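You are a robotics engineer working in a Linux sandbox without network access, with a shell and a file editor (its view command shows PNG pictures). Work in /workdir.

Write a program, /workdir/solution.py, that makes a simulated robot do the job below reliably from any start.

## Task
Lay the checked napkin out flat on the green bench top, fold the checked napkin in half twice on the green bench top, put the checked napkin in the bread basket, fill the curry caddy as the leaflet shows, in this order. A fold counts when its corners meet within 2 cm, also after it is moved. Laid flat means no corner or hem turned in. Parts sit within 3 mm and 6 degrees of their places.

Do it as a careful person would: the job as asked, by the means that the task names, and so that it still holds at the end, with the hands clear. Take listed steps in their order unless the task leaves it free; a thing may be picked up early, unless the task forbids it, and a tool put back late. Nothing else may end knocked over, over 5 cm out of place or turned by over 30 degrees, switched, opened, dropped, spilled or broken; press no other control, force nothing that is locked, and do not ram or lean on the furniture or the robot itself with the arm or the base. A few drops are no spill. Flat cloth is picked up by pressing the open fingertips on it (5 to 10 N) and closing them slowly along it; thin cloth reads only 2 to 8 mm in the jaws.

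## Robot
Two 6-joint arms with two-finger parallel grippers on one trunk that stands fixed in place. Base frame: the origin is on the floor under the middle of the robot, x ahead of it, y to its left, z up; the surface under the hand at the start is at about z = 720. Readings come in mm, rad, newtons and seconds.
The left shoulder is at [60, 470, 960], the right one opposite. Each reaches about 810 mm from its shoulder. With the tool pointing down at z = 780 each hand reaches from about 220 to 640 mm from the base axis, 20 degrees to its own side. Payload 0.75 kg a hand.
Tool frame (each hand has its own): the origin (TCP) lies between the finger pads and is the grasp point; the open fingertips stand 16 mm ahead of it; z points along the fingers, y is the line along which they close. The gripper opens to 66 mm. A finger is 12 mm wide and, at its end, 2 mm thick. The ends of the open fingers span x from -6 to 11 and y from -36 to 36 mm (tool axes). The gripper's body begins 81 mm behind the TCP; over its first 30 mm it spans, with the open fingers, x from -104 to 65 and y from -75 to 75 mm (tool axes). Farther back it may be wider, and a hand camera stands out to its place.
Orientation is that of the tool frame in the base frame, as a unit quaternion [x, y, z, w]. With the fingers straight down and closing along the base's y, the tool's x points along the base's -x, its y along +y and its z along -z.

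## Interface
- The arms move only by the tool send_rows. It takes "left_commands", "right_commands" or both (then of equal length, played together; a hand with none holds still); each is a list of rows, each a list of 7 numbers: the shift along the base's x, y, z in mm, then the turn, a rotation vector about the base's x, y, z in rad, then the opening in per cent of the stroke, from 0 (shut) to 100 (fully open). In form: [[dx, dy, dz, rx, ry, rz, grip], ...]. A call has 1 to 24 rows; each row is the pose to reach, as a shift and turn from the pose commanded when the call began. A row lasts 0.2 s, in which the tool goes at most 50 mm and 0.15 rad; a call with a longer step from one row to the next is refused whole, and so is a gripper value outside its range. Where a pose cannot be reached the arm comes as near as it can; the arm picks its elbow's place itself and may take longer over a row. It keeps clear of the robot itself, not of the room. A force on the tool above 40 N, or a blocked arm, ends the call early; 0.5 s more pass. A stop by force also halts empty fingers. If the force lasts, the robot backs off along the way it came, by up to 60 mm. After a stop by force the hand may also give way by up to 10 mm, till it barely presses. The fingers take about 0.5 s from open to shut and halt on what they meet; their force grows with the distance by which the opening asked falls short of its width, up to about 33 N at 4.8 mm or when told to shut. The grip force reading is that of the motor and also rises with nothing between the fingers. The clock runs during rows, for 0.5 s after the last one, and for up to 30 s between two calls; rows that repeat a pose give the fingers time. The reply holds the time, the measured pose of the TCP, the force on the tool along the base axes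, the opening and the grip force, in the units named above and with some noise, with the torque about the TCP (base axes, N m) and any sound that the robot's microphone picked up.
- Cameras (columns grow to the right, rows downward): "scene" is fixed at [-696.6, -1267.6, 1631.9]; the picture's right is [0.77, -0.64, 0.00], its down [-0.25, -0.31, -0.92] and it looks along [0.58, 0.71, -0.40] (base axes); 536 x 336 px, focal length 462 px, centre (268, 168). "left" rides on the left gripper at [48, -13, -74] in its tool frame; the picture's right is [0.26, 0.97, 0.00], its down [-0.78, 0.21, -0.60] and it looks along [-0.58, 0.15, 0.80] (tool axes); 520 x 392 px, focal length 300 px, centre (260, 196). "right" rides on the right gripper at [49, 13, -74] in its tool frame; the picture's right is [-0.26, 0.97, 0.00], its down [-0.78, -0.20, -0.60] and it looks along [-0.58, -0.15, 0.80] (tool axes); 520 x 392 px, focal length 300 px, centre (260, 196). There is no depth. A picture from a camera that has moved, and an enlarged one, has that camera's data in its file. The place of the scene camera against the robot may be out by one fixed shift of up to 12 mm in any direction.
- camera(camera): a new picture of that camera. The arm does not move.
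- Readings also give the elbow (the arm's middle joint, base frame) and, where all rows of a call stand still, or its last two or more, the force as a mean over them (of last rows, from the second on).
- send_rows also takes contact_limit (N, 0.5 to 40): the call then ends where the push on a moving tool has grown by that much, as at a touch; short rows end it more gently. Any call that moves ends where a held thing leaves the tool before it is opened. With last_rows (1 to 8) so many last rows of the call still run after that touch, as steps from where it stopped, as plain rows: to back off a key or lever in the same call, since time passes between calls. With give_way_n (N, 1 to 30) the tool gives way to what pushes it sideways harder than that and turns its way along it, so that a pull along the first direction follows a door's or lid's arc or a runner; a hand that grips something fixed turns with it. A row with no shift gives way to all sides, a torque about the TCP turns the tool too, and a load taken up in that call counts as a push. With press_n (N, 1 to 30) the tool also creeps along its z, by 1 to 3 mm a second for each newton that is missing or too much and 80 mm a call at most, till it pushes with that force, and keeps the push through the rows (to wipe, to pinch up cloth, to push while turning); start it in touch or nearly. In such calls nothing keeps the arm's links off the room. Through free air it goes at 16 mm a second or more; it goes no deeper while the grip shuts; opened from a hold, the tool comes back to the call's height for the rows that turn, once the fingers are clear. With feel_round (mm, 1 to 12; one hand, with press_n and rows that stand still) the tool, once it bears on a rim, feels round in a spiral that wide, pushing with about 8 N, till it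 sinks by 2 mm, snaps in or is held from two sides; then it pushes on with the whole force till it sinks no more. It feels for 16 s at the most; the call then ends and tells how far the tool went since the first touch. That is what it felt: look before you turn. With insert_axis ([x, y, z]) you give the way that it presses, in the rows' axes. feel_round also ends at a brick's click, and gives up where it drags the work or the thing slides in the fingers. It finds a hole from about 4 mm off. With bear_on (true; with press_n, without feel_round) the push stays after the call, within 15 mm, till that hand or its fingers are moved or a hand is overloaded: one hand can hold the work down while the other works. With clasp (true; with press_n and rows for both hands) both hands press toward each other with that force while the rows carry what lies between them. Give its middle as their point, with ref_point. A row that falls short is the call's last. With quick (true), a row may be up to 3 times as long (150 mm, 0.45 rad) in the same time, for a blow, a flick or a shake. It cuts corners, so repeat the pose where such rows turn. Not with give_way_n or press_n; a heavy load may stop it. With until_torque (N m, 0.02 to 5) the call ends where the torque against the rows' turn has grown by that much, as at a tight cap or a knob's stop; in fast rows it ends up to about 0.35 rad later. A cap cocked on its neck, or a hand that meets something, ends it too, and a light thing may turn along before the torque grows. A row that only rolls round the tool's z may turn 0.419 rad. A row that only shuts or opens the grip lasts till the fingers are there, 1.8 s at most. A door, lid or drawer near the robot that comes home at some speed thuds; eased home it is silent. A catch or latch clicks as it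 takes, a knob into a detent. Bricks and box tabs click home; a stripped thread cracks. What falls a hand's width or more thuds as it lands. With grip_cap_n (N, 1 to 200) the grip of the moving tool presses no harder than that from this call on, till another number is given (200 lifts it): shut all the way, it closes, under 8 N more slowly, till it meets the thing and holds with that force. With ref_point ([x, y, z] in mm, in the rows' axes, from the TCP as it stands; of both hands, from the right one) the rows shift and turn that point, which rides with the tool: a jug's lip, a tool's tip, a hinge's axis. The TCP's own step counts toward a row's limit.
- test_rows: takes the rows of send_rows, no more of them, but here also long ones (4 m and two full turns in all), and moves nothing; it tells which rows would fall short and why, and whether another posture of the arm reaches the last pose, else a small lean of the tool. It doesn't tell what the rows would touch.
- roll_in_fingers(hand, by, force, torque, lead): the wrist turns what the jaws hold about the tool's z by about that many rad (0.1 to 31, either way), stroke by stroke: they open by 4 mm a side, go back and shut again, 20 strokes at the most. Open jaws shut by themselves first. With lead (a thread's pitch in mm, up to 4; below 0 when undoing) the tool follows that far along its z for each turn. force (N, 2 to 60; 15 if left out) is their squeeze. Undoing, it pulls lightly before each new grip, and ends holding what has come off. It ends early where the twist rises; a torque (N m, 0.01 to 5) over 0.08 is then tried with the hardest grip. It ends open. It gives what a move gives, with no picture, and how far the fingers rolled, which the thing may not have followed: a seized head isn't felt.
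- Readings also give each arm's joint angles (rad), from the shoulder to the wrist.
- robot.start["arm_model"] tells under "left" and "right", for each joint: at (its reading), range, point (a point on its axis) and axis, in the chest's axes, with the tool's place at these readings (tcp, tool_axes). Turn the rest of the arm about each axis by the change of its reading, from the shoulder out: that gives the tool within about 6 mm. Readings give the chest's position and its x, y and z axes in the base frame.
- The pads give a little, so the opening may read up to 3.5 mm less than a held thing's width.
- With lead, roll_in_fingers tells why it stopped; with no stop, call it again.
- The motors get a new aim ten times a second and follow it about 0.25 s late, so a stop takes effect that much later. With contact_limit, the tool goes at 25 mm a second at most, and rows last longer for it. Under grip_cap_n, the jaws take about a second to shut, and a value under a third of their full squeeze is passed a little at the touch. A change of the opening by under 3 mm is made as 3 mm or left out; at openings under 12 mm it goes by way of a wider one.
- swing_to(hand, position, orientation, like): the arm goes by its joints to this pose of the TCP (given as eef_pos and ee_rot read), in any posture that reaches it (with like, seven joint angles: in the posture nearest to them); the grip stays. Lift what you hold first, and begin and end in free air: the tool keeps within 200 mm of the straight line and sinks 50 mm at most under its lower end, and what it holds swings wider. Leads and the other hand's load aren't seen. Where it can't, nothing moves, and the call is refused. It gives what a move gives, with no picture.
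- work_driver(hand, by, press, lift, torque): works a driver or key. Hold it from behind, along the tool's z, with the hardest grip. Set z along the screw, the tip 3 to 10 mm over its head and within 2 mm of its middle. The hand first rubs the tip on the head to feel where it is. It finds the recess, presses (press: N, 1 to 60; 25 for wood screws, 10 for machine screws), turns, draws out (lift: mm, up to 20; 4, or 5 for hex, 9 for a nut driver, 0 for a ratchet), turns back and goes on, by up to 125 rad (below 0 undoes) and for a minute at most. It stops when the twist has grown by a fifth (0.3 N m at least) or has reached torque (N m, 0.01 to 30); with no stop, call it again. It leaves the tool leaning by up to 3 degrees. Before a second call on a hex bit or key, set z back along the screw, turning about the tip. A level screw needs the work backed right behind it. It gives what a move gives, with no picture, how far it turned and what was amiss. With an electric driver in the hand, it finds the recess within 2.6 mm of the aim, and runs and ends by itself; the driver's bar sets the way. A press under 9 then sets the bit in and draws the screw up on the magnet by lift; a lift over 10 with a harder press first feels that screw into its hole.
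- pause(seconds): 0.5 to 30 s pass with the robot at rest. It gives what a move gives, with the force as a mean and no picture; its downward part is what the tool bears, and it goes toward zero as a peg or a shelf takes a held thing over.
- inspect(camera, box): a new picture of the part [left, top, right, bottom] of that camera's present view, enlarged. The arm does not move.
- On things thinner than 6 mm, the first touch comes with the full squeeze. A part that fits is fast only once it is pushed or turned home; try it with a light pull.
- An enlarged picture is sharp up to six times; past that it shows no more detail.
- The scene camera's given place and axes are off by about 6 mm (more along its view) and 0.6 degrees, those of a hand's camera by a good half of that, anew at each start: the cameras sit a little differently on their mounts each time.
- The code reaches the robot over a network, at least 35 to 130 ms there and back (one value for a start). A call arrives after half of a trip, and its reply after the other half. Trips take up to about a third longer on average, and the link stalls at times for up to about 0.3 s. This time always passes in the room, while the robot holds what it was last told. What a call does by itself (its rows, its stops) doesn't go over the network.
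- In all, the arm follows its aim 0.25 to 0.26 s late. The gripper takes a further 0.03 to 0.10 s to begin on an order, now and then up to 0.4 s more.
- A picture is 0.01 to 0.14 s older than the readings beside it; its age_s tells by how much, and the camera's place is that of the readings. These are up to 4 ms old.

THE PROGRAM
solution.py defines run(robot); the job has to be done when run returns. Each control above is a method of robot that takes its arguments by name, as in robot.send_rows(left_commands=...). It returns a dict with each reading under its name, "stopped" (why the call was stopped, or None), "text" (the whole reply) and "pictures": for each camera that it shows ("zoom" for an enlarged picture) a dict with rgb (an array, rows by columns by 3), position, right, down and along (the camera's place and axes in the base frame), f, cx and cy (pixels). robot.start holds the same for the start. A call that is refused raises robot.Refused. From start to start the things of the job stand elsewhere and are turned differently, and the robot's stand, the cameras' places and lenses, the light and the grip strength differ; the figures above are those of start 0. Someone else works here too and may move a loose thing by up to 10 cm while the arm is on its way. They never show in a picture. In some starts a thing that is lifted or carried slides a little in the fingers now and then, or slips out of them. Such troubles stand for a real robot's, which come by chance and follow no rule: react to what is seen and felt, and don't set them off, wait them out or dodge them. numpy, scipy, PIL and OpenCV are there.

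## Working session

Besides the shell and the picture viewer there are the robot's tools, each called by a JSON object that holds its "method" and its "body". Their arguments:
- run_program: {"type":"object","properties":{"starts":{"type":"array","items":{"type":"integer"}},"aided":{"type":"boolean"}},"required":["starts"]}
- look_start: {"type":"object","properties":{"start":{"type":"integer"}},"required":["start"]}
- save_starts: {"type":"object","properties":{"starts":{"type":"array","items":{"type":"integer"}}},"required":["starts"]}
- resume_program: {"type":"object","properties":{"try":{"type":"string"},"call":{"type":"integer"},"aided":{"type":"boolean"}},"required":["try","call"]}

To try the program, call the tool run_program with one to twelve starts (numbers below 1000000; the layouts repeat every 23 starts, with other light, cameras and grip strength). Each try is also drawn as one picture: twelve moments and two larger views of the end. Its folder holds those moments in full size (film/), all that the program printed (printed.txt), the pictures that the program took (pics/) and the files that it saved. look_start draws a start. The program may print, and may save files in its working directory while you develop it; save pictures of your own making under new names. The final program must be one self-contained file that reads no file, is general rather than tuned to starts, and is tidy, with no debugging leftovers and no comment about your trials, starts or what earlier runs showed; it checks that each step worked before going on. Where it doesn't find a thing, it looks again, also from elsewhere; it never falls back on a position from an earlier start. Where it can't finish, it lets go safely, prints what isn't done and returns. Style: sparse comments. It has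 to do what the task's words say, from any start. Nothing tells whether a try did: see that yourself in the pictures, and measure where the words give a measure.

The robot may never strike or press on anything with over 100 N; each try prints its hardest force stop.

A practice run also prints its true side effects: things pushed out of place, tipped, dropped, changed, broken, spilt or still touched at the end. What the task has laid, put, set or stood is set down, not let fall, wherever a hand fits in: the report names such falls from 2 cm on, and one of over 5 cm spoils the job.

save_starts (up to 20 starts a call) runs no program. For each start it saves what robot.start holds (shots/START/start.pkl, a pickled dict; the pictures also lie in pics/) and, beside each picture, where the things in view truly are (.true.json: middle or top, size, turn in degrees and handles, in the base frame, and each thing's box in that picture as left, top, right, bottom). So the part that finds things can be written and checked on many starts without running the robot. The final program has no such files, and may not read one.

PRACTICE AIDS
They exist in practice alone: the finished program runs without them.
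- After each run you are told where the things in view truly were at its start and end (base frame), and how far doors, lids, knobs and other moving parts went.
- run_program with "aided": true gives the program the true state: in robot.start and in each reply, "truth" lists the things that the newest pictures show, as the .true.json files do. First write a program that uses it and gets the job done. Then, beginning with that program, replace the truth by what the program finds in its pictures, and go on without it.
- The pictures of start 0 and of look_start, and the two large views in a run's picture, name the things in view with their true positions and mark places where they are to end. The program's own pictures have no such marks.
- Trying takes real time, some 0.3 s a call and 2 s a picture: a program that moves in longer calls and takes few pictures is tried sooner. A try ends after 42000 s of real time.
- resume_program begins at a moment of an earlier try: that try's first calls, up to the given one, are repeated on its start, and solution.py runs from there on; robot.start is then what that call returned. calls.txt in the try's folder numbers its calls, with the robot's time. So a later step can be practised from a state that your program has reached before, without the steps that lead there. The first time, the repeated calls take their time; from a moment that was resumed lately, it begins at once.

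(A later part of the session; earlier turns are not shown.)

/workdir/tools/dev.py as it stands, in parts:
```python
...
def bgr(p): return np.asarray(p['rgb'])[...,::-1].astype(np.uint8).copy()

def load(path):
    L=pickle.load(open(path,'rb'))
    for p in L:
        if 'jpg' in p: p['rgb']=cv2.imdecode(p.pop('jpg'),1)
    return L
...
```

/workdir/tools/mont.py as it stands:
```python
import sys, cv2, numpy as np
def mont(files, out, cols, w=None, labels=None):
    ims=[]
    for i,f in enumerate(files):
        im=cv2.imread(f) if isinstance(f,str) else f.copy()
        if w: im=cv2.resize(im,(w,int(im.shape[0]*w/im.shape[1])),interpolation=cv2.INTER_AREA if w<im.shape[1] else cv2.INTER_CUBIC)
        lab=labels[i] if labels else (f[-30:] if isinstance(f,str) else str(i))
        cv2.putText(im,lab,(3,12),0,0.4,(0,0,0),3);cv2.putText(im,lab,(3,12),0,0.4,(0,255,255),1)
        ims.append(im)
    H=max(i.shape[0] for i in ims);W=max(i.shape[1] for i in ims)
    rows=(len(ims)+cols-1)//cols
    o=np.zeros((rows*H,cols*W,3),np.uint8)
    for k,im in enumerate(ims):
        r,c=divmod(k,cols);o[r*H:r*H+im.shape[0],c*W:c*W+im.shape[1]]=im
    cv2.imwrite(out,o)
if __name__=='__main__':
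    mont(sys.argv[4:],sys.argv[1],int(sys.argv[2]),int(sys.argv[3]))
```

```bash
cd /workdir && cat src/b_view.py; cat tools/dev.py tools/lk.py tools/seq.py tools/sh.py; wc -l tools/*
```

```text
# ---------------------------------------------------------------- calibration

def nominal_mount(h):
    s = SIDE[h]
    right = unit(vec(-0.2558 * s, 0.9667, 0))
    along = vec(-0.5769, -0.1526 * s, 0.8025)
    along = unit(along - (along @ right) * right)
    return vec(48.5, 12.8 * s, -73.5), np.column_stack([right, np.cross(along, right), along])


class Arm:
    """How one arm and its camera truly lie against the motors' readings."""
    # joint zeros, give under weight, camera shift, camera turn
    SPREAD = vec(.012, .012, .015, .04, .04, .05, .001, .0015, .015, .015, 2.5, 2.5, 2.5, .008, .008, .008)

    def __init__(self, h):
        self.h = h
        self.x = np.zeros(16)
        self.mount = nominal_mount(h)

    def true(self, q, load=None):
        load = weight_torques(self.h, q) if load is None else load
        c = chain(self.h, q + self.x[:6] + np.r_[0, self.x[6:10], 0] * load)
        return c[2], c[5]

    def lens(self):
        return self.mount[0] + self.x[10:13], self.mount[1] @ rot(self.x[13:])

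    def reading_for(self, tip, r):
        """The joint readings at which the fingertips truly stand at this pose."""
        q = joints_at(self.h, tip, r)
        return q - self.x[:6] - np.r_[0, self.x[6:10], 0] * weight_torques(self.h, q)


# ---------------------------------------------------------------- pictures

def sample(img, uv, outside=0.0):
    uv = np.asarray(uv, np.float32)
    flat = uv.reshape(-1, 1, 2) if uv.ndim != 3 else uv
    out = cv2.remap(img.astype(np.float32), flat, None, cv2.INTER_LINEAR, borderValue=(outside,) * 4)
    return out.reshape(uv.shape[:-1] + img.shape[2:])


class View:
    """A hand camera's picture, with its colours taken against the bench's."""

    def __init__(self, arm, pic, tint=None):
        self.arm = arm
        self.f, self.c = pic["f"], vec(pic["cx"], pic["cy"])
        r = np.column_stack([pic["right"], pic["down"], pic["along"]]) @ arm.mount[1].T
        self.q = ik(arm.h, np.asarray(pic["position"], float) - r @ arm.mount[0], r)
        self.load = weight_torques(arm.h, self.q)
        self.rgb = cv2.GaussianBlur(np.asarray(pic["rgb"], np.float32), (0, 0), 0.7)
        log = np.log(self.rgb + 8)
        a, b = log[..., 0] - log[..., 1], log[..., 2] - log[..., 1]
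        green = (a < -0.03) & (a > -0.35) & (b < -0.05) & (b > -0.35) & (self.rgb[..., 1] > 45)
        if tint is not None:
            green &= np.hypot(a - tint[0], b - tint[1]) < 0.09
        if green.sum() > 3000 or tint is None:
            tint = [float(np.median(v[green])) if green.any() else v0
                    for v, v0 in ((a, -0.15), (b, -0.18), (self.rgb[..., 1], 110.0))]
        self.tint = tint
        self.a, self.b = a - tint[0], b - tint[1]
        self.light = self.rgb[..., 1] / tint[2]
        dark = (self.rgb.max(2) < 0.6 * tint[2]) & (abs(self.a - 0.17) < 0.13) & (self.b > 0.02)
        dark = cv2.morphologyEx(dark.astype(np.uint8), cv2.MORPH_OPEN, np.ones((5, 5), np.uint8))
        count, label, stats, _ = cv2.connectedComponentsWithStats(dark)
        self.dark = ((stats[:, 4] > 1200) & (np.arange(count) > 0))[label]
        self.free = 1.0 - cv2.dilate(self.dark.astype(np.float32), np.ones((7, 7), np.uint8))
        self.place()

    def place(self):
        (p, r), (shift, turn) = self.arm.true(self.q, self.load), self.arm.lens()
        self.p, self.r = p + r @ shift, r @ turn

    def project(self, points):
        c = (np.asarray(points, float) - self.p) @ self.r
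        return np.where(c[..., 2:] > 5, c[..., :2] / np.maximum(c[..., 2:], 5) * self.f + self.c, -1e4)

    def rays(self, uv):
        n = (np.asarray(uv, float) - self.c) / self.f
        return np.concatenate([n, np.ones_like(n[..., :1])], -1) @ self.r.T

    def onto(self, uv, height=0.0):
        d = self.rays(uv)
        return (self.p + d * (BENCH + height - self.p[2]) / np.minimum(d[..., 2:], -0.02))[..., :2]

    def pixels(self, xy, height=0.0):
        xy = np.asarray(xy, float)
        return self.project(np.concatenate([xy, np.full_like(xy[..., :1], BENCH + height)], -1))

    def mask(self, kind):
        a, b = self.a, self.b
        if kind == "bench":
            return (np.hypot(a - 0.01, b) < 0.1) & ~self.dark
        if kind == "red":
            return (a > 0.6) & (b > -0.6)
        if kind == "yellow":
            return (b < -0.48) & (a > 0.22) & (a < 0.65)
        if kind == "green":
            return (a < -0.1) | ((b < -0.18) & (a < 0.16))
        if kind == "wood":
            return (abs(a - 0.42) < 0.16) & (b < -0.12) & (b > -0.55)
        if kind == "grey":
            return (abs(a - 0.2) < 0.12) & (b > 0.0) & ~self.dark
        return (a > 0.15) & (b > -0.07) & ~self.dark

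    def vivid(self, colour):
        """How bright and pure a part's colour is, with the bench near zero."""
        red, green, blue = np.moveaxis(self.rgb * np.exp([-self.tint[0], 0, -self.tint[1]]) / self.tint[2], 2, 0)
        return {"red": red - green, "yellow": green - blue, "green": green - red}[colour]


# ---------------------------------------------------------------- pots, lids and rings

COLOURS = ("yellow", "red", "green")
# radius and height of the circle that is measured
ROUND = {"lid": (25.0, 8.5), "ring": (26.8, 24.0), "pot": (22.3, 42.0)}
SEATED = {"ring": 24.0, "pot": 54.0, "lid": 56.5}
TURN = np.array([heading(a) for a in np.linspace(0, 2 * math.pi, 48, endpoint=False)])


def fit_circle(points, centre, radius, slack=1.0):
    x = np.r_[centre, radius]
    for _ in range(8):
        d = points - x[:2]
        dist = np.linalg.norm(d, axis=1)
        miss = dist - x[2]
        w = 1 / (1 + (miss / slack) ** 2)
        jac = np.c_[d / dist[:, None], np.ones(len(d))]
        hold = np.diag([1e-3, 1e-3, 0.3])
        x += np.linalg.solve(jac.T @ (jac * w[:, None]) + hold, jac.T @ (w * miss) + hold @ vec(0, 0, radius - x[2]))
    return x[:2], x[2], abs(np.linalg.norm(points - x[:2], axis=1) - x[2])


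def fit_round(view, kind, colour, xy, height=None, reach=7.0):
    """Centre, radius and share of the outline found, for a rim or a lid near xy."""
    radius = ROUND[kind][0]
    height = ROUND[kind][1] if height is None else height
    vivid = view.vivid(colour)
    grain = max(0.5, norm(above(xy, height) - view.p) / view.f)
    half = max(2.0, 1.6 * grain)

    def response(centres, radii):
        def ring(r):
            uv = view.pixels(centres[:, None] + TURN[None] * np.reshape(r, (-1, 1, 1)), height)
            return sample(vivid, uv), sample(view.free, uv) > 0.99
        (inner, ok1), (outer, ok2) = ring(radii - half), ring(radii + half)
        if kind == "lid":
            return inner - outer, ok1 & ok2
        return ring(radii)[0] - (inner + outer) / 2, ok1 & ok2

    steps = np.arange(-reach, reach + 0.1, 1.0)
    grid = np.array([(i, j, k) for i in steps for j in steps for k in (-0.07, 0, 0.07)])
    value, ok = response(xy + grid[:, :2], radius * (1 + grid[:, 2]))
    best = grid[np.argmax((np.clip(value, -0.05, 0.2) * ok).sum(1))]
    xy, found = xy + best[:2], radius * (1 + best[2])
    share = 0.0
    for span in (2.5, 1.5):
        radii = found + np.linspace(-1, 1, 21) * max(span, 1.3 * grain)
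        value, ok = response(xy[None], radii)
        weight = np.maximum(value - 0.6 * value.max(0), 0)
        peak = value.argmax(0)
        good = ok.all(0) & (value.max(0) > 0.025) & (peak > 0) & (peak < 20)
        if good.sum() < 14:
            return None
        at = (weight * radii[:, None]).sum(0)[good] / weight.sum(0)[good]
        xy, found, miss = fit_circle(xy + TURN[good] * at[:, None], xy, radius, 0.5 * grain)
        share = (miss < 0.4 + 0.5 * grain).sum() / len(TURN)
    return xy, found, share


def fit_edge(view, xy, radius, height, reach, play):
    """Centre, radius and clearness of a level circle that shows as a step in colour, near xy."""
    log = np.log(view.rgb + 8)
    half = max(0.35, 1.1 * norm(above(xy, height) - view.p) / view.f)
    best = np.r_[xy, radius]
    for step, span, spread in ((0.5, reach, play * radius), (0.15, 0.6, 0.3)):
        steps = np.arange(-span, span + 0.01, step)
        grid = best + np.array(list(itertools.product(steps, steps, np.linspace(-spread, spread, 11))))
        inner, outer = [view.pixels(grid[:, None, :2] + TURN * (grid[:, 2, None, None] + d), height) for d in (-half, half)]
        free = (sample(view.free, inner) > 0.99) & (sample(view.free, outer) > 0.99)
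        jump = np.minimum(np.linalg.norm(sample(log, inner) - sample(log, outer), axis=2), 0.6)
        score = (np.sqrt(jump) * free).sum(1) / (free.sum(1) + 3)
        best = grid[score.argmax()]
    return best[:2], best[2], score.max()


def share_of(view, kind, xy, radius, height):
    uv = view.pixels(xy + TURN * radius, height)
    free = sample(view.free, uv) > 0.99
    return float(sample(view.mask(kind), uv)[free].mean()) if free.sum() > 8 else 0.0


def looks_like(view, kind, colour, xy, scale=1.0):
    radius, height = ROUND[kind]
    if kind == "ring":
        hole = max(share_of(view, "wood", xy, 6, z) for z in (12, 24))
        return hole * min(1.0, 4 * share_of(view, "bench", xy, 56 * scale, 8))
    around = min(1.0, 2 * max(share_of(view, "bench", xy, r * scale, height / 2) for r in (40, 56)))
    if kind == "lid":
        knob = max(share_of(view, "grey", xy, 3, z) for z in (20, 24))
        return around * knob * share_of(view, colour, xy, 20 * scale, height)
    return around * min(share_of(view, colour, xy, r * scale, height) for r in (3, 10, 22))


def find_parts(view):
    """The pots, lids and rings in a picture: {(kind, colour): (xy, quality)}."""
    found = {}
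    for colour in COLOURS:
        blobs = cv2.morphologyEx(view.mask(colour).astype(np.uint8), cv2.MORPH_CLOSE, np.ones((3, 3), np.uint8))
        for outline in cv2.findContours(blobs, cv2.RETR_EXTERNAL, cv2.CHAIN_APPROX_NONE)[0]:
            if len(outline) < 30:
                continue
            for kind, (radius, height) in ROUND.items():
                pts = view.onto(cv2.convexHull(outline)[:, 0], height)
                centre, size = cv2.minEnclosingCircle(pts.astype(np.float32))
                out = np.array(centre) - view.p[:2]
                if not 19 < size < 75 or norm(out) > 2.2 * (view.p[2] - BENCH):
                    continue
                guess = centre + unit(out) * max(0.0, size - radius - 2) * (kind != "lid")
                fit = fit_round(view, kind, colour, guess)
                if fit is None or abs(fit[1] / radius - 1) > 0.17 or fit[2] < 0.45:
                    continue
                like = looks_like(view, kind, colour, fit[0], fit[1] / radius)
                if like > 0.5:
                    if like * fit[2] > found.get((kind, colour), (0, 0))[1]:
                        found[kind, colour] = fit[0], like * fit[2], fit[1]
                    break
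    return found


# ---------------------------------------------------------------- fingers and basket

def finger_marks(h, views):
    """Each open finger's tip and a point far back on its inner edge, in the left camera's pixels."""
    dark = (np.mean([v.dark for v in views], 0) > 0.6).astype(np.uint8)
    dark = dark if h == "left" else np.ascontiguousarray(dark[:, ::-1])
    outline = np.vstack(cv2.findContours(dark, cv2.RETR_LIST, cv2.CHAIN_APPROX_NONE)[0])[:, 0].astype(float)

    def edge(a, b):
        a, d = vec(*a), unit(vec(*b) - a)
        length = norm(vec(*b) - a)
        along = (outline - a) @ d
        pts = outline[(along > 0) & (along < length) & (abs((outline - a) @ perp(d)) < 26)]
        if len(pts) < 40:
            return None
        for limit in (8, 3, 1.5):
            line = cv2.fitLine(pts.astype(np.float32), cv2.DIST_L1, 0, 0.01, 0.01).ravel().astype(float)
            pts = pts[abs((pts - line[2:]) @ perp(line[:2])) < limit]
        return line[2:], line[:2]

    marks = []
    for inner, top in ((((135, 165), (30, 370)), ((10, 118), (120, 110))),
                       (((358, 230), (385, 380)), ((395, 178), (505, 235)))):
        inner, top = edge(*inner), edge(*top)
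        if inner is None or top is None:
            return None
        t = np.linalg.solve(np.column_stack([inner[1], -top[1]]), top[0] - inner[0])[0]
        marks += [inner[0] + t * inner[1], inner[0] + inner[1] * (370 - inner[0][1]) / inner[1][1]]
    return np.array(marks)


BASKET, BASKET_FOOT, BASKET_TOP, BASKET_ROUND = 229.8, 215.5, 29.5, 23.0


def box_distance(xy, pose, half, corner=0.0):
    """Signed distance of points from a rectangle with rounded corners at pose (x, y, yaw)."""
    d = abs((np.asarray(xy) - pose[:2]) @ rz(pose[2])[:2, :2]) - (np.asarray(half) - corner)
    return np.linalg.norm(np.maximum(d, 0), axis=-1) + np.minimum(d.max(-1), 0) - corner


def basket_edge(view):
    """Pixels where the wicker meets the bench."""
    wicker = (view.a > 0.22) & (view.a < 0.65) & (view.b < -0.12) & (view.b > -0.9)
    wicker = cv2.morphologyEx(wicker.astype(np.uint8), cv2.MORPH_OPEN, np.ones((3, 3), np.uint8))
    bench = cv2.blur(view.mask("bench").astype(np.float32), (9, 9))
    edge = []
    for outline in cv2.findContours(wicker, cv2.RETR_EXTERNAL, cv2.CHAIN_APPROX_NONE)[0]:
        uv = outline[:, 0].astype(float)
        xy = view.onto(uv, BASKET_TOP)
        mid = xy.mean(0)
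        if cv2.contourArea(xy.astype(np.float32)) < 6000 or mid[1] > 50 or not 200 < mid[0] < 800:
            continue
        inside = (uv > 2).all(1) & (uv < vec(*wicker.shape[::-1]) - 3).all(1)
        steep = np.linalg.norm(xy - view.p[:2], axis=1) < 1.2 * (view.p[2] - BENCH)
        edge.append(uv[(sample(bench, uv) > 0.15) & (sample(view.free, uv) > 0.99) & inside & steep])
    return np.vstack(edge + [np.zeros((0, 2))])


def off_basket(view, uv, pose):
    """How far these pixels lie outside the basket's outline, in mm."""
    return np.minimum(box_distance(view.onto(uv, BASKET_TOP), pose, BASKET / 2, BASKET_ROUND),
                      box_distance(view.onto(uv, 2.0), pose, BASKET_FOOT / 2, BASKET_ROUND))


def fit_basket(edges):
    """The basket's pose from (view, edge pixels) pairs, or None where they do not fix it."""
    edges = [(v, uv[::1 + len(uv) // 60]) for v, uv in edges if len(uv) > 40]
    if not edges:
        return None
    mid = np.vstack([v.onto(uv, BASKET_TOP) for v, uv in edges]).mean(0)
    fits = [least_squares(lambda pose: np.concatenate([off_basket(v, uv, pose) for v, uv in edges]), [*(mid + shift), yaw],
                          loss="soft_l1", f_scale=3, x_scale=[100, 100, 1], max_nfev=15)
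            for yaw in (0, 0.5, 1.05) for shift in (vec(0, -10), vec(50, -60), vec(-50, -60))]
    best = min(fits, key=lambda f: f.cost)
    firm = np.linalg.eigvalsh(best.jac[:, :2].T @ best.jac[:, :2])[0] > 0.5
    return best.x if firm and np.median(abs(best.fun)) < 15 else None


# ---------------------------------------------------------------- fitting the arms to what they see

RING_PITCH = 72.0
FINGER_MARKS = np.array([[3.95, -33, 30.83], [-4.97, -33, -53.49], [2.83, 33, 34.65], [-14.16, 33, -42.42]])


def off_fingers(arm, marks):
    flip = vec(1, -SIDE[arm.h], 1)
    shift, turn = arm.lens()
    c = (FINGER_MARKS * flip - shift) @ turn
    uv = c[:, :2] / c[:, 2:] * 300.2 * flip[1::-1] + vec(260, 196)
    across = [perp(unit(marks[i + 1] - marks[i])) for i in (0, 2)]
    return np.r_[uv[0] - marks[0], uv[2] - marks[2], (uv[1] - marks[1]) @ across[0], (uv[3] - marks[3]) @ across[1]]


def calibrate(arms, views):
    """Fits both arms, the parts and the basket to the pictures. Returns the parts' places and the basket's pose."""
    seen = [(v, key, v.pixels(xy, ROUND[key[0]][1]), xy, good)
            for v in views for key, (xy, good, _) in find_parts(v).items()]
    places = {}
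    for key in {s[1] for s in seen}:
        mine = [s for s in seen if s[1] == key]
        places[key] = max(mine, key=lambda s: sum(t[4] / (1 + (norm(s[3] - t[3]) / 25) ** 2) for t in mine))[3]
    seen = [s for s in seen if norm(s[3] - places[s[1]]) < 25 + 0.15 * norm(above(s[3]) - s[0].p)]
    keys = sorted(places)
    edges = [(v, uv[::1 + len(uv) // 24]) for v in views for uv in [basket_edge(v)] if len(uv) > 60]
    basket = fit_basket([(v, basket_edge(v)) for v in views])
    marks = {h: finger_marks(h, [v for v in views if v.arm is arms[h]]) for h in HANDS}
    rings = [keys.index(("ring", c)) for c in COLOURS if ("ring", c) in places]
    groups = [(v, [keys.index(s[1]) for s in seen if s[0] is v], np.array([s[2] for s in seen if s[0] is v])) for v in views]
    heights = vec(*[BENCH + ROUND[k[0]][1] for k in keys])

    def residual(x):
        out = [x[:32]]
        for i, h in enumerate(HANDS):
            arms[h].x = x[16 * i:16 * i + 16] * Arm.SPREAD
            if marks[h] is not None:
                out.append(off_fingers(arms[h], marks[h]) / 1.5)
        points = np.c_[x[35:].reshape(-1, 2), heights]
        for v, index, uv in groups:
            v.place()
            if index:
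                out.append(soften((v.project(points[index]) - uv).ravel() / 0.5))
        if basket is not None:
            out += [soften(off_basket(v, uv, x[32:35] * vec(1, 1, 0.01)) / 2.5) for v, uv in edges]
        if len(rings) == 3:
            out.append(soften((vec(*[norm(points[rings[1]] - points[i]) for i in rings[::2]]) - RING_PITCH) / 0.3))
        return np.concatenate(out)

    def soften(e):
        return np.sign(e) * scale * np.sqrt(np.log1p((e / scale) ** 2))

    x = np.r_[np.concatenate([arms[h].x / Arm.SPREAD for h in HANDS]),
              np.zeros(3) if basket is None else basket * vec(1, 1, 100), np.ravel([places[k] for k in keys])]
    for scale in (30.0, 6.0, 2.0):
        x = least_squares(residual, x, method="lm", max_nfev=4 * len(x)).x
    residual(x)
    return dict(zip(keys, x[35:].reshape(-1, 2))), None if basket is None else x[32:35] * vec(1, 1, 0.01)
import sys,pickle,glob,os,time,json
sys.path.insert(0,'/workdir/tools')
from mont import mont
for _f in sorted(glob.glob('/workdir/src/[a-z]_*.py')): exec(compile(open(_f).read(),_f,'exec'))
np.set_printoptions(precision=2,suppress=True,linewidth=200)
def truth_parts(truth):
    o={}
    for t in truth:
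        n=t['name'].split()
        if n[-1] in('pot','lid'): o[n[-1],n[0]]=np.array(t['centre'][:2])
        if t['name']=='bread basket': o['basket']=np.r_[t['centre'][:2],math.radians(t['yaw'])]
        if n[-1]=='caddy':
            for k,c in enumerate(COLOURS): o['ring',c]=np.array(t['centre'][:2])+(k-1)*72*heading(math.radians(t['yaw']))
    return o
def bgr(p): return np.asarray(p['rgb'])[...,::-1].astype(np.uint8).copy()

def load(path):
    L=pickle.load(open(path,'rb'))
    for p in L:
        if 'jpg' in p: p['rgb']=cv2.imdecode(p.pop('jpg'),1)
    return L
def run_state(d):
    S=load(d+'/state.pkl'); arms={h:Arm(h) for h in HANDS}
    for h in HANDS: arms[h].x=S['x'][h]
    b=Bench.__new__(Bench); b.__dict__=S['bench']; return arms,b
def looks(d):
    """(Cloth, napkin truth, zoom pic, views) of every Napkin.look picture pair"""
    arms,b=run_state(d); L=load(d+'/log.pkl'); out=[]
    for p,q in zip(L,L[1:]):
        if p['cam']=='left' and p['tag'].endswith('look') and p['f']<310 and q['f']>310 and q['cam']=='left':
            w=View(arms['left'],p); z=View(arms['left'],q,w.tint); T=[t for t in q['truth'] or [] if 'own_corners' in t]
            out.append((Cloth([z,w],b),T[0] if T else None,q,[z,w]))
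    return out
# lk.py RUN 'starts' n w [skip]: top views of the last n looks
import sys; sys.path.insert(0,'/workdir/tools')
from dev import *
ims=[];lab=[]; n=int(sys.argv[3]); w=int(sys.argv[4]); skip=int(sys.argv[5]) if len(sys.argv)>5 else 0
for s in sys.argv[2].split(','):
    d=f'/workdir/runs/{sys.argv[1]}_start{s}'; arms,b=run_state(d); L=load(d+'/log.pkl'); got=[]
    P=[p for p in L if p['cam']=='left' and p['tag'].endswith('look') and p['f']>310]
    P=[p for p,q in zip(P,[None]+P) if q is None or p['n']-q['n']>5]
    P=P[:len(P)-skip][-n:]
    for p in P:
        v=View(arms['left'],p); g=np.dstack(np.meshgrid(np.arange(215,-215,-430/w),np.arange(215,-215,-430/w),indexing='ij'))+b.work
        im=sample(bgr(p),v.pixels(g,3)); im=np.clip(im*125/im[...,1].mean(),0,255).astype(np.uint8)
        T=[t for t in p['truth'] or [] if 'own_corners' in t]
        ims.append(im); lab.append(f"{s} #{p['n']} {T[0]['lies_open'] if T else ''}")
    for _ in range(n-len(P)): ims.append(np.zeros((w,w,3),np.uint8)); lab.append('')
mont(ims,'/workdir/view/a.png',n,w,lab)
# seq.py RUN starts... : one line per start with the actions and true openness
import sys,re
for s in sys.argv[2:]:
    out=[]
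    for l in open(f'/workdir/runs/{sys.argv[1]}_start{s}/log.txt'):
        m=re.match(r'NAP look #(\d+) .*\]\] ([\d.]+) top (\d+)',l)
        if m: out.append(f'[#{m[1]} {m[2]}]')
        m=re.match(r' +(widen|pull|first_fold|second_fold|stow|move_aside|peel|smooth|tug|flip|comb)\b.*-> (\S+)',l)
        if m: out.append(m[1]+('!' if m[2]=='EXC' else ''))
        m=re.match(r' +spread .* (-?1).00\) -> (\S+)',l)
        if m: out.append('S'+('+' if m[1]=='1' else '-')+('!' if m[2]=='EXC' else ''))
        if l.startswith('   ! call'): out.append('{'+l.split("['")[1][:34]+'}' if "['" in l else '{!}')
        if l.startswith('END'): out.append(l.strip())
    print(s,' '.join(out))
# sh.py run 'starts' 'regex on "cam tag"' cols w
import sys,re; sys.path.insert(0,'/workdir/tools')
from dev import *
ims=[];lab=[]
for s in sys.argv[2].split(','):
    d=glob.glob(f'/workdir/runs/{sys.argv[1]}_*start{s}')+glob.glob(f'/workdir/runs/{sys.argv[1]}_*start{s}_*')
    for p in load(d[0]+'/log.pkl'):
        name=f"{p['cam']} {p['tag']}"
        if re.search(sys.argv[3],name):
            ims.append(cv2.resize(bgr(p),(520,392)) if p['cam']!='scene' else bgr(p)); lab.append(f"{s} {name} #{p['n']}")
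print(len(ims)); mont(ims,'/workdir/view/a.png',int(sys.argv[4]),int(sys.argv[5]),lab)
   17 tools/caddy.py
   33 tools/dev.py
   16 tools/evcal.py
   22 tools/layouts.py
   16 tools/lk.py
   68 tools/mock.py
   17 tools/mont.py
   24 tools/ov.py
   14 tools/seq.py
   11 tools/sh.py
    6 tools/sub.py
  244 total
```

```bash
cd /workdir && grep -n "first_fold\|second_fold\|stow\|NAP\|seen\|pinch\|touch" runs/020_start12/log.txt | tail -32 | cut -c1-260; python3 - <<'E'
import sys; sys.path.insert(0,'/workdir/tools')
from dev import *
L=load('/workdir/runs/020_start12/log.pkl')
print([(p['n'],p['cam'],p['tag']) for p in L[-26:]])
print([t for t in L[-1]['truth'] if 'own_corners' in t])
ims=[cv2.resize(bgr(p),(520,392)) for p in L[-18:] if not (p['tag'].endswith('look') and p['f']<310)]
lab=[f"{p['cam']} {p['tag']} {p['n']}" for p in L[-18:] if not (p['tag'].endswith('look') and p['f']<310)]
mont(ims,'/workdir/view/a.png',4,400,lab)
E
```

```text
72:NAP up #141 [[244, -132, 1], [484, -43, 15], [354, 246, 27], [225, 171, 1]] 0.58 top 55.0 sides [256, 317, 151, 303] diag 394 336
76:NAP hang #145 [[340, -150, 50], [366, -136, 329], [341, 182, 315], [321, 167, 52]] 0.07 top 345.0 sides [280, 319, 264, 317] diag 424 412
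77:    touch l [466.6 166.1  10.6] F[ 2.3 -2.9  7. ] o2.5 r [ 463.4 -126.1    7.2] F[-0.2  1.1  4.7] o2.0
82:NAP look #161 [[316, -173, 1], [581, -143, 19], [568, 173, 1], [289, 154, 9]] 0.8 top 22.0 sides [267, 316, 279, 328] diag 428 416
83:     seen [[286, 161], [317, -168], [586, -141], [565, 180]] box [282.7 339.7] gaps [ 7.2  9.2 13.4 10.7]
85:    touch l [334.3 143.4   4.1] F[-3.4  3.4  8.9] o59.8 r [ 353.3 -139.     3.5] F[-3.  -3.6  8.6] o59.8
86:  pinch #161-168 t=250 ({left:([330.2 149.8] 0.15) right:([ 351.7 -143.4] 0.11)} {left:-0.00 right:-0.00}) -> None
88:NAP up #170 [[338, -173, 22], [551, -144, 19], [542, 167, 1], [315, 163, 18]] 0.63 top 51.0 sides [214, 311, 227, 336] diag 397 387
92:NAP hang #174 [[336, -155, 321], [372, -145, 67], [338, 174, 66], [341, 182, 317]] 0.08 top 350.0 sides [256, 320, 251, 337] diag 416 412
93:    touch l [347.1 165.    3.9] F[-3.6  2.   6.4] o2.0 r [ 348.4 -127.8    4. ] F[-3.4 -2.1  5.7] o2.0
97:NAP look #189 [[234, -157, 1], [562, -140, 17], [499, 173, 1], [232, 178, 3]] 0.91 top 19.0 sides [328, 319, 267, 335] diag 423 458
98:     seen [[229, 183], [235, -151], [565, -137], [527, 185]] box [333.9 338.9] gaps [ 3.4  6.2 12.3 34.4]
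99:    touch l [391.  138.    3.8] F[-4.   3.4  8.8] o60.2 r [392.2 -94.3   3.6] F[-3.2 -3.8  8.1] o60.1
100:  pinch #189-198 t=297 ({left:([388. 140.] 0.01) right:([ 390. -100.] 0.01)} {left:-0.00 right:-0.00}) -> None
102:NAP up #200 [[295, -174, 1], [528, -151, 19], [489, 167, 1], [257, 159, 2]] 0.73 top 69.0 sides [234, 320, 232, 335] diag 392 412
103:NAP hang2 #202 [[405, -160, 67], [458, -158, 33], [433, 166, 9], [430, 169, 42]] 0.1 top 207.0 sides [63, 325, 33, 330] diag 332 328
105: first_fold #189-206 t=308 (Cloth(0.95)) -> None
107:NAP look #210 [[430, -171, 1], [478, -156, 16], [469, 166, 1], [465, 164, 1]] 0.51 top 19.0 sides [52, 322, 4, 336] diag 339 320
108:     seen [[296, -149], [477, -156], [484, 171], [319, 180]] box [186.  342.9] gaps [ 8.9 14.9 19.8  8.7]
109:    touch r [394.1  14.3   4.6] F[-2.3 -3.6  8.5] o60.2
110:  pinch #210-217 t=322 ({right:([394.   11.5] -1.63)} {right:0.05}) -> None
112:NAP up #218 [[431, -163, 1], [476, -144, 15], [466, 144, 1], [463, 158, 1]] 0.46 top 34.0 sides [50, 288, 14, 322] diag 308 302
113:NAP hang2 #220 [[383, -105, 1], [431, -37, 19], [469, 26, 15], [397, 131, 1]] 0.2 top 187.0 sides [85, 73, 128, 236] diag 157 172
115: second_fold #210-224 t=332 (Cloth(0.52)) -> None
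117:NAP look #227 [[375, -89, 1], [458, -6, 0], [482, 43, 1], [358, 121, 1]] 0.26 top 48.0 sides [117, 54, 146, 210] diag 169 161
118:     seen [[296, -22], [422, -116], [494, 46], [356, 128]] box [197.2 202.3] gaps [59.2 20.5 22.4 19.7]
120:    touch r [358.7 -50.9   5. ] F[-3.6 -4.8  7.9] o59.6
121:  pinch #229-235 t=350 ({right:([355.8 -51.3] -2.11)} {right:-0.00}) -> None
123:NAP up #236 [[364, -101, 1], [458, -23, 1], [469, 17, 1], [333, 108, 1]] 0.25 top 48.0 sides [122, 41, 163, 211] diag 157 181
124:    touch r [ 385.2 -327.1   16.1] F[0.8 0.9 4.9] o1.8
126: stow #227-243 t=364 (Cloth(0.27)) -> None
127:NAP end #245 [[362, -202, 1], [487, -189, 12], [373, -180, 33], [317, -240, 7]] 0.24 top 55.0 sides [126, 116, 86, 59] diag 40 177
[(161, 'left', 'look'), (169, 'left', 'up'), (170, 'right', 'up'), (174, 'scene', 'hang'), (178, 'left', 'low'), (179, 'right', 'low'), (185, 'left', 'look'), (186, 'left', 'look'), (188, 'left', 'look'), (189, 'left', 'look'), (193, 'left', 'near'), (194, 'right', 'near'), (199, 'left', 'up'), (200, 'right', 'up'), (202, 'scene', 'hang2'), (209, 'left', 'look'), (210, 'left', 'look'), (213, 'right', 'near'), (218, 'right', 'up'), (220, 'scene', 'hang2'), (226, 'left', 'look'), (227, 'left', 'look'), (229, 'right', 'stow.find'), (236, 'right', 'up'), (240, 'right', 'low'), (245, 'right', 'end')]
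[{'name': 'checked napkin', 'centre': [401.0, -258.0, 744.0], 'corners': [[491.0, -178.0, 753.0], [340.0, -179.0, 744.0], [322.0, -309.0, 727.0], [437.0, -342.0, 735.0]], 'top_z': 775.0, 'own_corners': [[362.0, -202.0, 721.0], [487.0, -189.0, 732.0], [373.0, -180.0, 753.0], [317.0, -240.0, 727.0]], 'lies_open': 0.24}]
```

View /workdir/view/a.png

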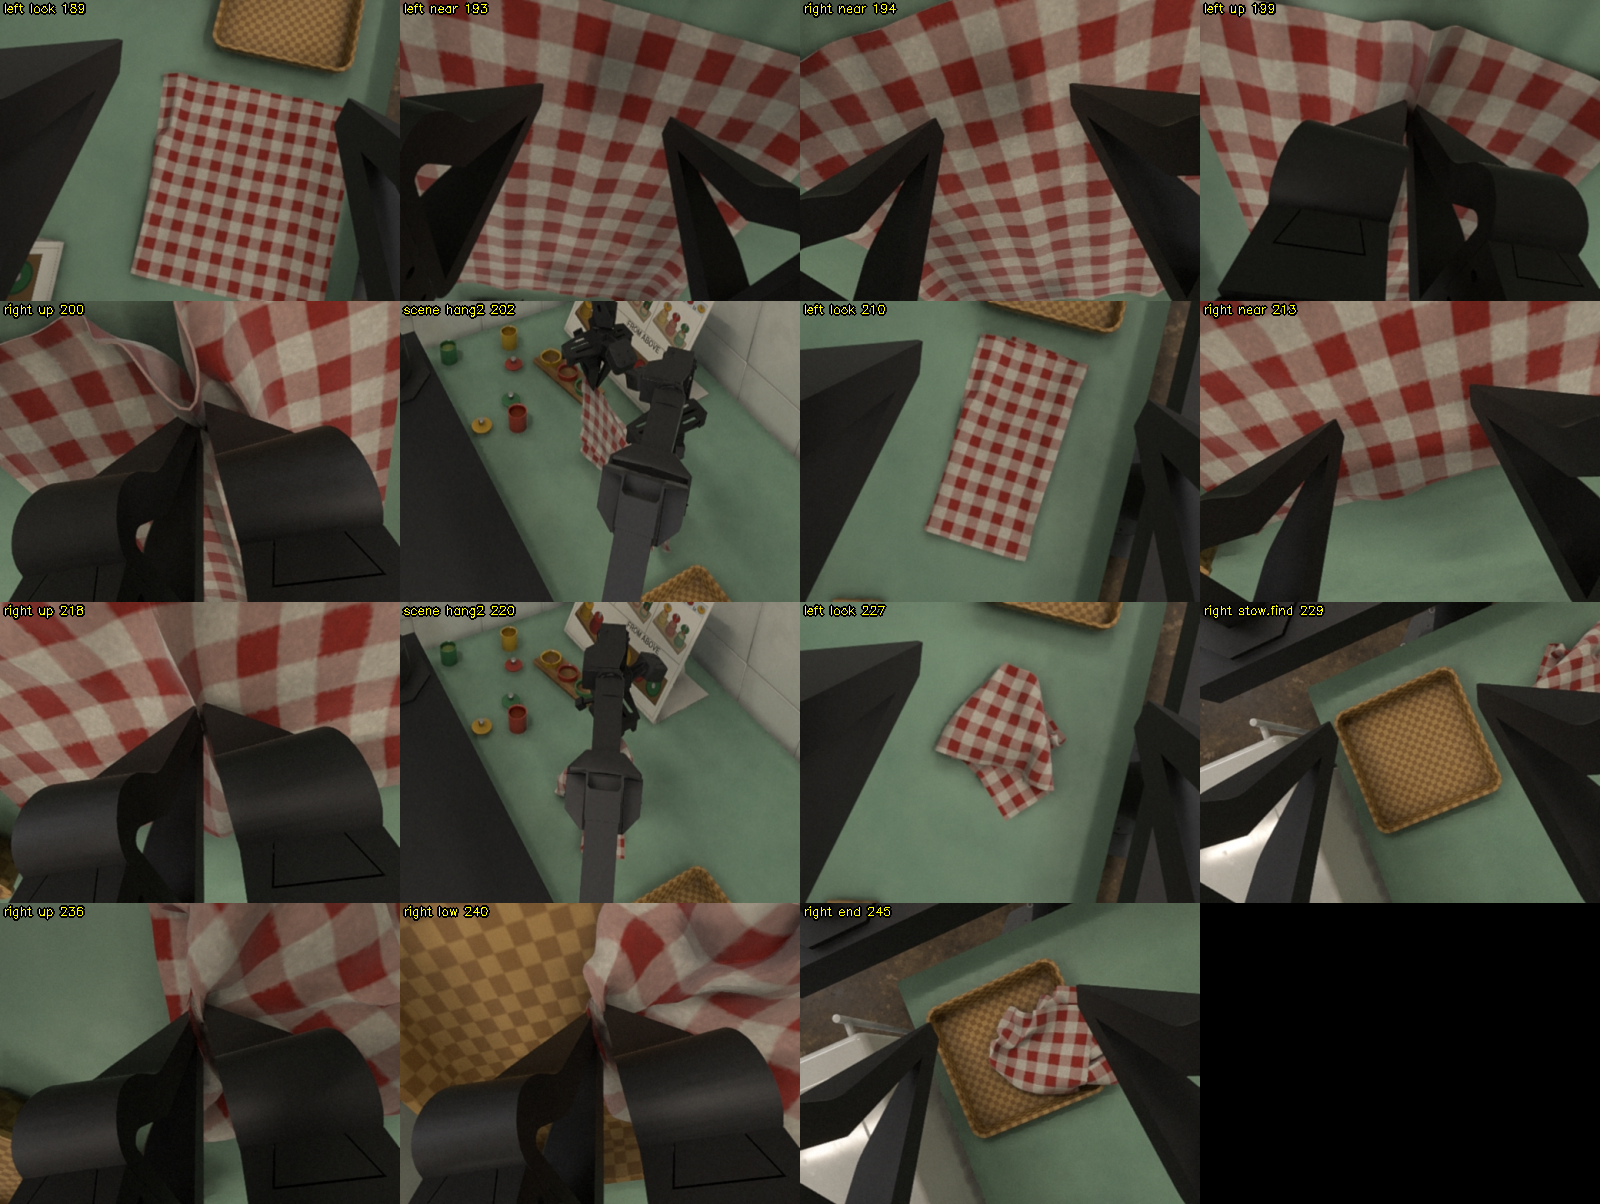

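```bash
cd /workdir && cat tools/layouts.py tools/mock.py; grep -h "^survey" runs/019_start*/log.txt runs/020_start*/log.txt; grep -h "! call" runs/020_start*/log.txt | cut -c1-330 | sed 's/call [0-9]* t=[0-9.]*//' | sort | uniq -c | sort -rn | head -12; sed -n 111p runs/020_start12/log.txt
```

```text
import sys; sys.path.insert(0,'/workdir/tools')
from dev import *
def layout(s):
    T={}
    for f in glob.glob(f'/workdir/shots/{s}/pics/*.true.json')+glob.glob(f'/workdir/shots/{s+23}/pics/*.true.json'):
        j=json.load(open(f)); j=j if isinstance(j,list) else j.get('things',j)
        for t in j: T[t['name']]=t
    if s<12:
        for p in pickle.load(open(f'/workdir/runs/006_start{s}/log.pkl','rb')):
            for t in p['truth'] or []: T[t['name']]=t
    return T
def mid(t): return np.array((t.get('centre') or t['top'])[:2])
def outline(t,hx,hy,cr=0):
    P=np.array([d for u in np.linspace(-1,1,15) for d in ((u*(hx-cr),hy),(u*(hx-cr),-hy),(hx,u*(hy-cr)),(-hx,u*(hy-cr)))]); return mid(t)+P@rz(math.radians(t['yaw']))[:2,:2].T
if __name__=='__main__':
  for s in range(23):
    T=layout(s); bk=T.get('bread basket') or T.get('roti basket')
    B=outline(bk,113,113,15); K=outline(T['curry caddy'],110,38) if 'curry caddy' in T else np.array([[999,999]])
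    bt=T.get('green bench top'); edge=mid(bt)[0]-340 if bt else 199
    best=max(((min(box_distance(np.vstack([B,K]),vec(x,y,a),165).min(),40)-.03*abs(y-20)-.03*(x-400),x,y,a) for x in range(int(max(390,edge+175)),450,10) for y in range(-30,130,5) for a in (0,)))
    lf=[t for k,t in T.items() if 'leaf' in k]
    print(s,'edge %.0f'%edge,'clear %.0f at'%box_distance(np.vstack([B,K]),vec(best[1],best[2],0),165).min(),best[1:3],'| bk ymax %.0f'%B[:,1].max(),mid(bk),int(bk['yaw']),'| cad ymin %.0f at x %.0f'%(K[:,1].min(),K[K[:,1].argmin(),0]), [(mid(t),t.get('yaw')) for t in lf][:1])
# dry run of solution.py against a kinematic stand-in (catches crashes, refusals, unreachable rows)
import sys,os,runpy,copy
sys.path.insert(0,'/workdir/tools')
from dev import *
S=int(sys.argv[1]); d=f'/tmp/mock_start{S}'; os.makedirs(d,exist_ok=True); os.chdir(d)
L=pickle.load(open(f'/workdir/runs/006_start{S}/log.pkl','rb')); cal=pickle.load(open('/workdir/cal006.pkl','rb'))[S]
arms={h:Arm(h) for h in HANDS}
for h in HANDS: arms[h].x=cal[h]
srcs=[(View(arms[p['cam']],p),p) for p in L if p['cam']!='scene' and p['f']<301]
class Robot:
    class Refused(Exception): pass
    def __init__(s):
        s.start=pickle.load(open(f'/workdir/shots/{S}/start.pkl','rb'))
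        s.truth=copy.deepcopy(L[-1]['truth']); T={}
        for p in L:
            for t in p['truth'] or []: T[t['name']]=copy.deepcopy(t)
        s.truth=list(T.values()); s.start['truth']=s.truth
        s.cmd={h:(np.array(s.start[h+'_eef_pos'],float),tool(0)) for h in HANDS}; s.g={h:66. for h in HANDS}; s.t=0; s.shut=0; s.cap=0; s.w=46
        if os.environ.get('FLAT'):
            for t in s.truth:
                if 'own_corners' in t: t['own_corners']=[[590,-128,721],[269,-121,721],[270,207,721],[584,189,721]]
    def reply(s,text=''):
        r=dict(time_s=s.t,stopped=None,text=text,truth=s.truth,pictures={})
        for h in HANDS:
            r.update({h+'_eef_pos':list(s.cmd[h][0]),h+'_ee_rot':list(Rotation.from_matrix(s.cmd[h][1]).as_quat()),h+'_force':[0,0,0],h+'_mean force':[0,0,0],h+'_moment':[0,0,0],h+'_opening':max(s.width(h),s.g[h]),h+'_grasp_force':33.})
        return r
    def width(s,h): return 2. if not s.cap or s.cap>100 else 8. if h=='right' else s.w
    def send_rows(s,**k):
        s.cap=k.get('grip_cap_n',s.cap)
        if k.get('grip_cap_n')==30: s.w=46. if s.g['left']>50 else 13.
        for h in HANDS:
            rows=k.get(h+'_commands')
            if rows is None: continue
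            R=np.array(rows,float); assert 1<=len(R)<=24 and R.shape[1]==7 and np.isfinite(R).all()
            D=np.diff(np.vstack([np.zeros(6),R[:,:6]]),axis=0); m=3 if k.get('quick') else 1
            assert np.linalg.norm(D[:,:3],axis=1).max()<=50*m and np.linalg.norm(D[:,3:],axis=1).max()<=.15*m+.002 and R[:,6].min()>=0 and R[:,6].max()<=100,R
            p0,r0=s.cmd[h]
            for row in R:
                p,r=p0+row[:3],rot(row[3:6])@r0
                q=ik(h,p,r)
                if (q<LOW+.02).any() or (q>HIGH-.02).any() or q[2]<.33 or q[4]<.2: print('MOCK near limit',h,p,ik(h,p,r),NS['STACK'][-2:],[f.name for f in __import__('traceback').extract_stack()[-9:-4]],file=sys.stderr)
            if k.get('press_n'): p=p.copy(); p[2]=736
            if R[-1,6]>20 and s.g[h]<1:
                for t in s.truth:
                    if 'own_corners' in t: t['own_corners']=[[280,200,721],[280,-100,721],[580,-100,721],[580,200,721]]
            s.cmd[h]=p,r; s.g[h]=R[-1,6]*.66; n=len(R)
        s.t+=n*.2+.5
        return s.reply()
    def pause(s,seconds): s.t+=seconds; return s.reply()
    def camera(s,camera): return s.inspect(camera,None)
    def inspect(s,camera,box):
        if camera=='scene': return dict(pictures={'scene':s.start['pictures']['scene']},truth=s.truth,stopped=None,text='')
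        h=camera; p,r=s.cmd[h]; m=arms[h].mount; c=r@m[1]
        z=1 if box is None else 520/(box[2]-box[0]); b=box or [0,0]
        pic=dict(position=p+r@m[0],right=c[:,0],down=c[:,1],along=c[:,2],f=300.2*z,cx=(260-b[0])*z,cy=(196-b[1])*z,rgb=np.zeros((392,520,3),np.uint8))
        v=View(arms[h],pic); uv=np.dstack(np.meshgrid(np.arange(520.),np.arange(392.))); xy=v.onto(uv,8)
        w,q=min(srcs,key=lambda a:norm(a[0].p-v.p)+600*norm(a[0].r[:,2]-v.r[:,2]) if norm(a[0].p-v.p)<30 else 1000+norm(a[0].onto(vec(260,150))-xy[150,260])-a[0].p[2]*.7+900)
        pic['rgb']=np.asarray(q['rgb']) if norm(w.p-v.p)<25 and box is None else sample(np.asarray(q['rgb']),w.pixels(xy,8)).astype(np.uint8)
        return dict(pictures={h if box is None else 'zoom':pic},truth=s.truth,stopped=None,text='')
r=Robot(); NS={}; exec(compile(open('/workdir/solution.py').read(),'solution.py','exec'),NS)
def tolerant(cls,name):
    f=getattr(NS[cls],name)
    def w(*a,**k):
        try: return f(*a,**k)
        except NS['Failed'] as e: print('MOCK ignores',e)
    setattr(NS[cls],name,w)
for c in (('Basket','slide'),('Parts','seat'),('Parts','move_aside'))[:3]: tolerant(*c)
NS['run'](r); print('mock time',r.t,file=sys.stderr)
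survey t=12 8 160.0 [380.  20.] [ 427.2 -254.2    1.7]
survey t=12 9 248.0 [425.  20.] [ 424.9 -246.9    0.4]
survey t=13 9 244.0 [425.  10.] [ 519.8 -202.1    0.6]
survey t=14 9 188.0 [380.   0.] [ 439.8 -285.4    0.2]
survey t=12 9 200.0 [380.  20.] [ 486.4 -250.2   -0.6]
survey t=12 9 196.0 [380.  20.] [ 480.5 -323.5    1. ]
survey t=13 9 248.0 [425.  20.] [ 417.2 -269.8    0.2]
survey t=13 9 160.0 [380.  20.] [ 413.4 -228.     0.1]
survey t=14 9 200.0 [380.  20.] [ 442.6 -191.9    1.9]
survey t=12 9 200.0 [380. -50.] [ 370.1 -236.9    0.4]
survey t=14 9 252.0 [430.  20.] [ 390.7 -232.1    0. ]
survey t=13 9 256.0 [435.  20.] [ 540.2 -322.1    1. ]
survey t=13 9 196.0 [395.  20.] [ 381.8 -253.2    1.7]
survey t=13 9 248.0 [420.  20.] [ 509.5 -290.6    1.4]
survey t=12 9 196.0 [395.  20.] [ 431.9 -242.8   -0.2]
survey t=13 9 252.0 [425.  20.] [ 396.7 -288.2    1.5]
survey t=13 9 252.0 [425.  20.] [ 386.2 -217.9    0. ]
survey t=13 9 244.0 [415.  20.] [ 422.2 -217.2    1.1]
survey t=13 9 248.0 [420.  20.] [ 413.2 -181.1   -0. ]
survey t=13 9 244.0 [415.  20.] [ 466.3 -310.7   -0.1]
survey t=14 9 192.0 [395.  20.] [ 450.2 -228.6    1.3]
survey t=12 9 244.0 [415.  20.] [ 402.3 -247.8    1.7]
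survey t=13 9 244.0 [415.  15.] [ 430.8 -268.9    0.5]
survey t=12 9 200.0 [395.  20.] [ 480.8 -323.6    1. ]
      6    !  spread.stretch ["stopped in row 5 (left hand): the force on the tool changed by as much as was asked; the commanded pose now lies on the row's line, as far along as the tool got"]
      4    !  spread.stretch ["stopped in row 6 (left hand): the force on the tool changed by as much as was asked; the commanded pose now lies on the row's line, as far along as the tool got"]
      3    !  spread.stretch ["stopped in row 7 (left hand): the force on the tool changed by as much as was asked; the commanded pose now lies on the row's line, as far along as the tool got"]
      2    !  widen.stretch ["stopped in row 6 (left hand): the force on the tool changed by as much as was asked; the commanded pose now lies on the row's line, as far along as the tool got"]
      2    !  widen.stretch ["stopped in row 4 (left hand): the force on the tool changed by as much as was asked; the commanded pose now lies on the row's line, as far along as the tool got"]
      2    !  widen.stretch ["stopped in row 15 (right hand): the force on the tool changed by as much as was asked; the commanded pose now lies on the row's line, as far along as the tool got"]
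      2    !  widen.stretch ["stopped in row 11 (right hand): the force on the tool changed by as much as was asked; the commanded pose now lies on the row's line, as far along as the tool got"]
      2    !  spread.stretch ["stopped in row 8 (right hand): the force on the tool changed by as much as was asked; the commanded pose now lies on the row's line, as far along as the tool got"]
      2    !  spread.stretch ["stopped in row 6 (right hand): the force on the tool changed by as much as was asked; the commanded pose now lies on the row's line, as far along as the tool got"]
      2    !  spread.stretch ["stopped in row 5 (right hand): the force on the tool changed by as much as was asked; the commanded pose now lies on the row's line, as far along as the tool got"]
      2    !  spread.stretch ["stopped in row 4 (left hand): the force on the tool changed by as much as was asked; the commanded pose now lies on the row's line, as far along as the tool got"]
      2    !  spread.stretch ["stopped in row 10 (right hand): the force on the tool changed by as much as was asked; the commanded pose now lies on the row's line, as far along as the tool got"]
    up r [389.1   4.2  20.4] F[ 1.2  1.6 -2.8] o1.7
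```

```bash
cd /workdir && python3 tools/layouts.py 2>&1 | cut -c1-250 | head -40; ls runs
```

```text
0 edge 150 clear 43 at (390, 75) | bk ymax -133 [ 432. -257.] -83 | cad ymin 308 at x 421 [(array([673., 330.]), -97.0)]
1 edge 250 clear 22 at (425, 80) | bk ymax -107 [ 425. -248.] -69 | cad ymin 269 at x 513 [(array([763., 271.]), -95.0)]
2 edge 200 clear 44 at (390, 105) | bk ymax -104 [ 484. -252.] -122 | cad ymin 472 at x 622 [(array([771., 406.]), -89.0)]
3 edge 200 clear 41 at (390, 25) | bk ymax -181 [ 477. -330.] -125 | cad ymin 318 at x 611 [(array([770., 332.]), -90.0)]
4 edge 250 clear 44 at (425, 65) | bk ymax -144 [ 416. -272.] -80 | cad ymin 276 at x 552 [(array([745., 408.]), -92.0)]
5 edge 150 clear 16 at (390, 85) | bk ymax -96 [ 413. -223.] -81 | cad ymin 268 at x 347 [(array([690., 278.]), -90.0)]
6 edge 200 clear 11 at (390, 125) | bk ymax -51 [ 441. -190.] -71 | cad ymin 324 at x 478 [(array([715., 391.]), -96.0)]
7 edge 200 clear -36 at (390, 40) | bk ymax -92 [ 369. -233.] -68 | cad ymin 155 at x 585 [(array([762., 353.]), -87.0)]
8 edge 250 clear 15 at (425, 65) | bk ymax -117 [ 385. -232.] -89 | cad ymin 245 at x 485 []
9 edge 250 clear 41 at (425, 25) | bk ymax -181 [ 529. -328.] -121 | cad ymin 268 at x 447 [(array([743., 388.]), -95.0)]
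10 edge 250 clear -29 at (425, 80) | bk ymax -57 [ 521. -205.] -56 | cad ymin 216 at x 541 [(array([735., 288.]), -93.0)]
11 edge 200 clear 15 at (390, 25) | bk ymax -158 [ 445. -289.] -78 | cad ymin 205 at x 541 [(array([775., 372.]), -90.0)]
12 edge 200 clear 40 at (390, 70) | bk ymax -135 [ 380. -258.] -84 | cad ymin 284 at x 513 [(array([723., 375.]), -86.0)]
13 edge 250 clear 42 at (425, 45) | bk ymax -162 [ 504. -293.] -102 | cad ymin 373 at x 505 []
14 edge 200 clear 42 at (390, 90) | bk ymax -117 [ 435. -245.] -100 | cad ymin 310 at x 564 []
15 edge 250 clear 41 at (425, 30) | bk ymax -176 [ 391. -292.] -92 | cad ymin 320 at x 594 []
16 edge 250 clear 41 at (425, 105) | bk ymax -101 [ 384. -219.] -87 | cad ymin 334 at x 551 [(array([763., 362.]), -90.0)]
17 edge 250 clear 9 at (425, 100) | bk ymax -77 [ 422. -222.] -116 | cad ymin 274 at x 491 [(array([734., 331.]), -84.0)]
18 edge 250 clear 29 at (425, 125) | bk ymax -69 [ 410. -184.] -91 | cad ymin 383 at x 639 []
19 edge 250 clear 44 at (425, 20) | bk ymax -189 [ 471. -312.] -96 | cad ymin 240 at x 500 []
20 edge 200 clear 40 at (390, 110) | bk ymax -95 [ 452. -231.] -106 | cad ymin 329 at x 500 [(array([764., 380.]), -87.0)]
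21 edge 250 clear 40 at (425, 80) | bk ymax -125 [ 405. -251.] -82 | cad ymin 354 at x 444 [(array([755., 383.]), -96.0)]
22 edge 250 clear 8 at (425, 50) | bk ymax -124 [ 434. -269.] -64 | cad ymin 221 at x 596 []
003_start2
004_start2
004_start3
004_start4
005_start1
005_start5
006_start0
006_start1
006_start10
006_start11
006_start2
006_start3
006_start4
006_start5
006_start6
006_start7
006_start8
006_start9
007_start10
007_start11
007_start2
007_start3
007_start5
007_start8
008_start10
008_start11
008_start2
008_start3
008_start5
008_start8
009_start0
009_start11
009_start2
009_start3
009_start5
009_start8
009_start9
010_start8
011_start8
012_start8
013_start8
014_start8
015_start8
016_start0
017_start0
017_start1
017_start10
017_start2
017_start4
017_start7
018_start1
018_start10
018_start2
018_start4
018_start7
018_start9
019_start0
019_start1
019_start10
019_start11
019_start2
019_start3
019_start4
019_start5
019_start6
019_start7
019_start8
019_start9
020_start12
020_start13
020_start14
020_start15
020_start16
020_start17
020_start18
020_start19
020_start20
020_start21
020_start22
020_start3
```

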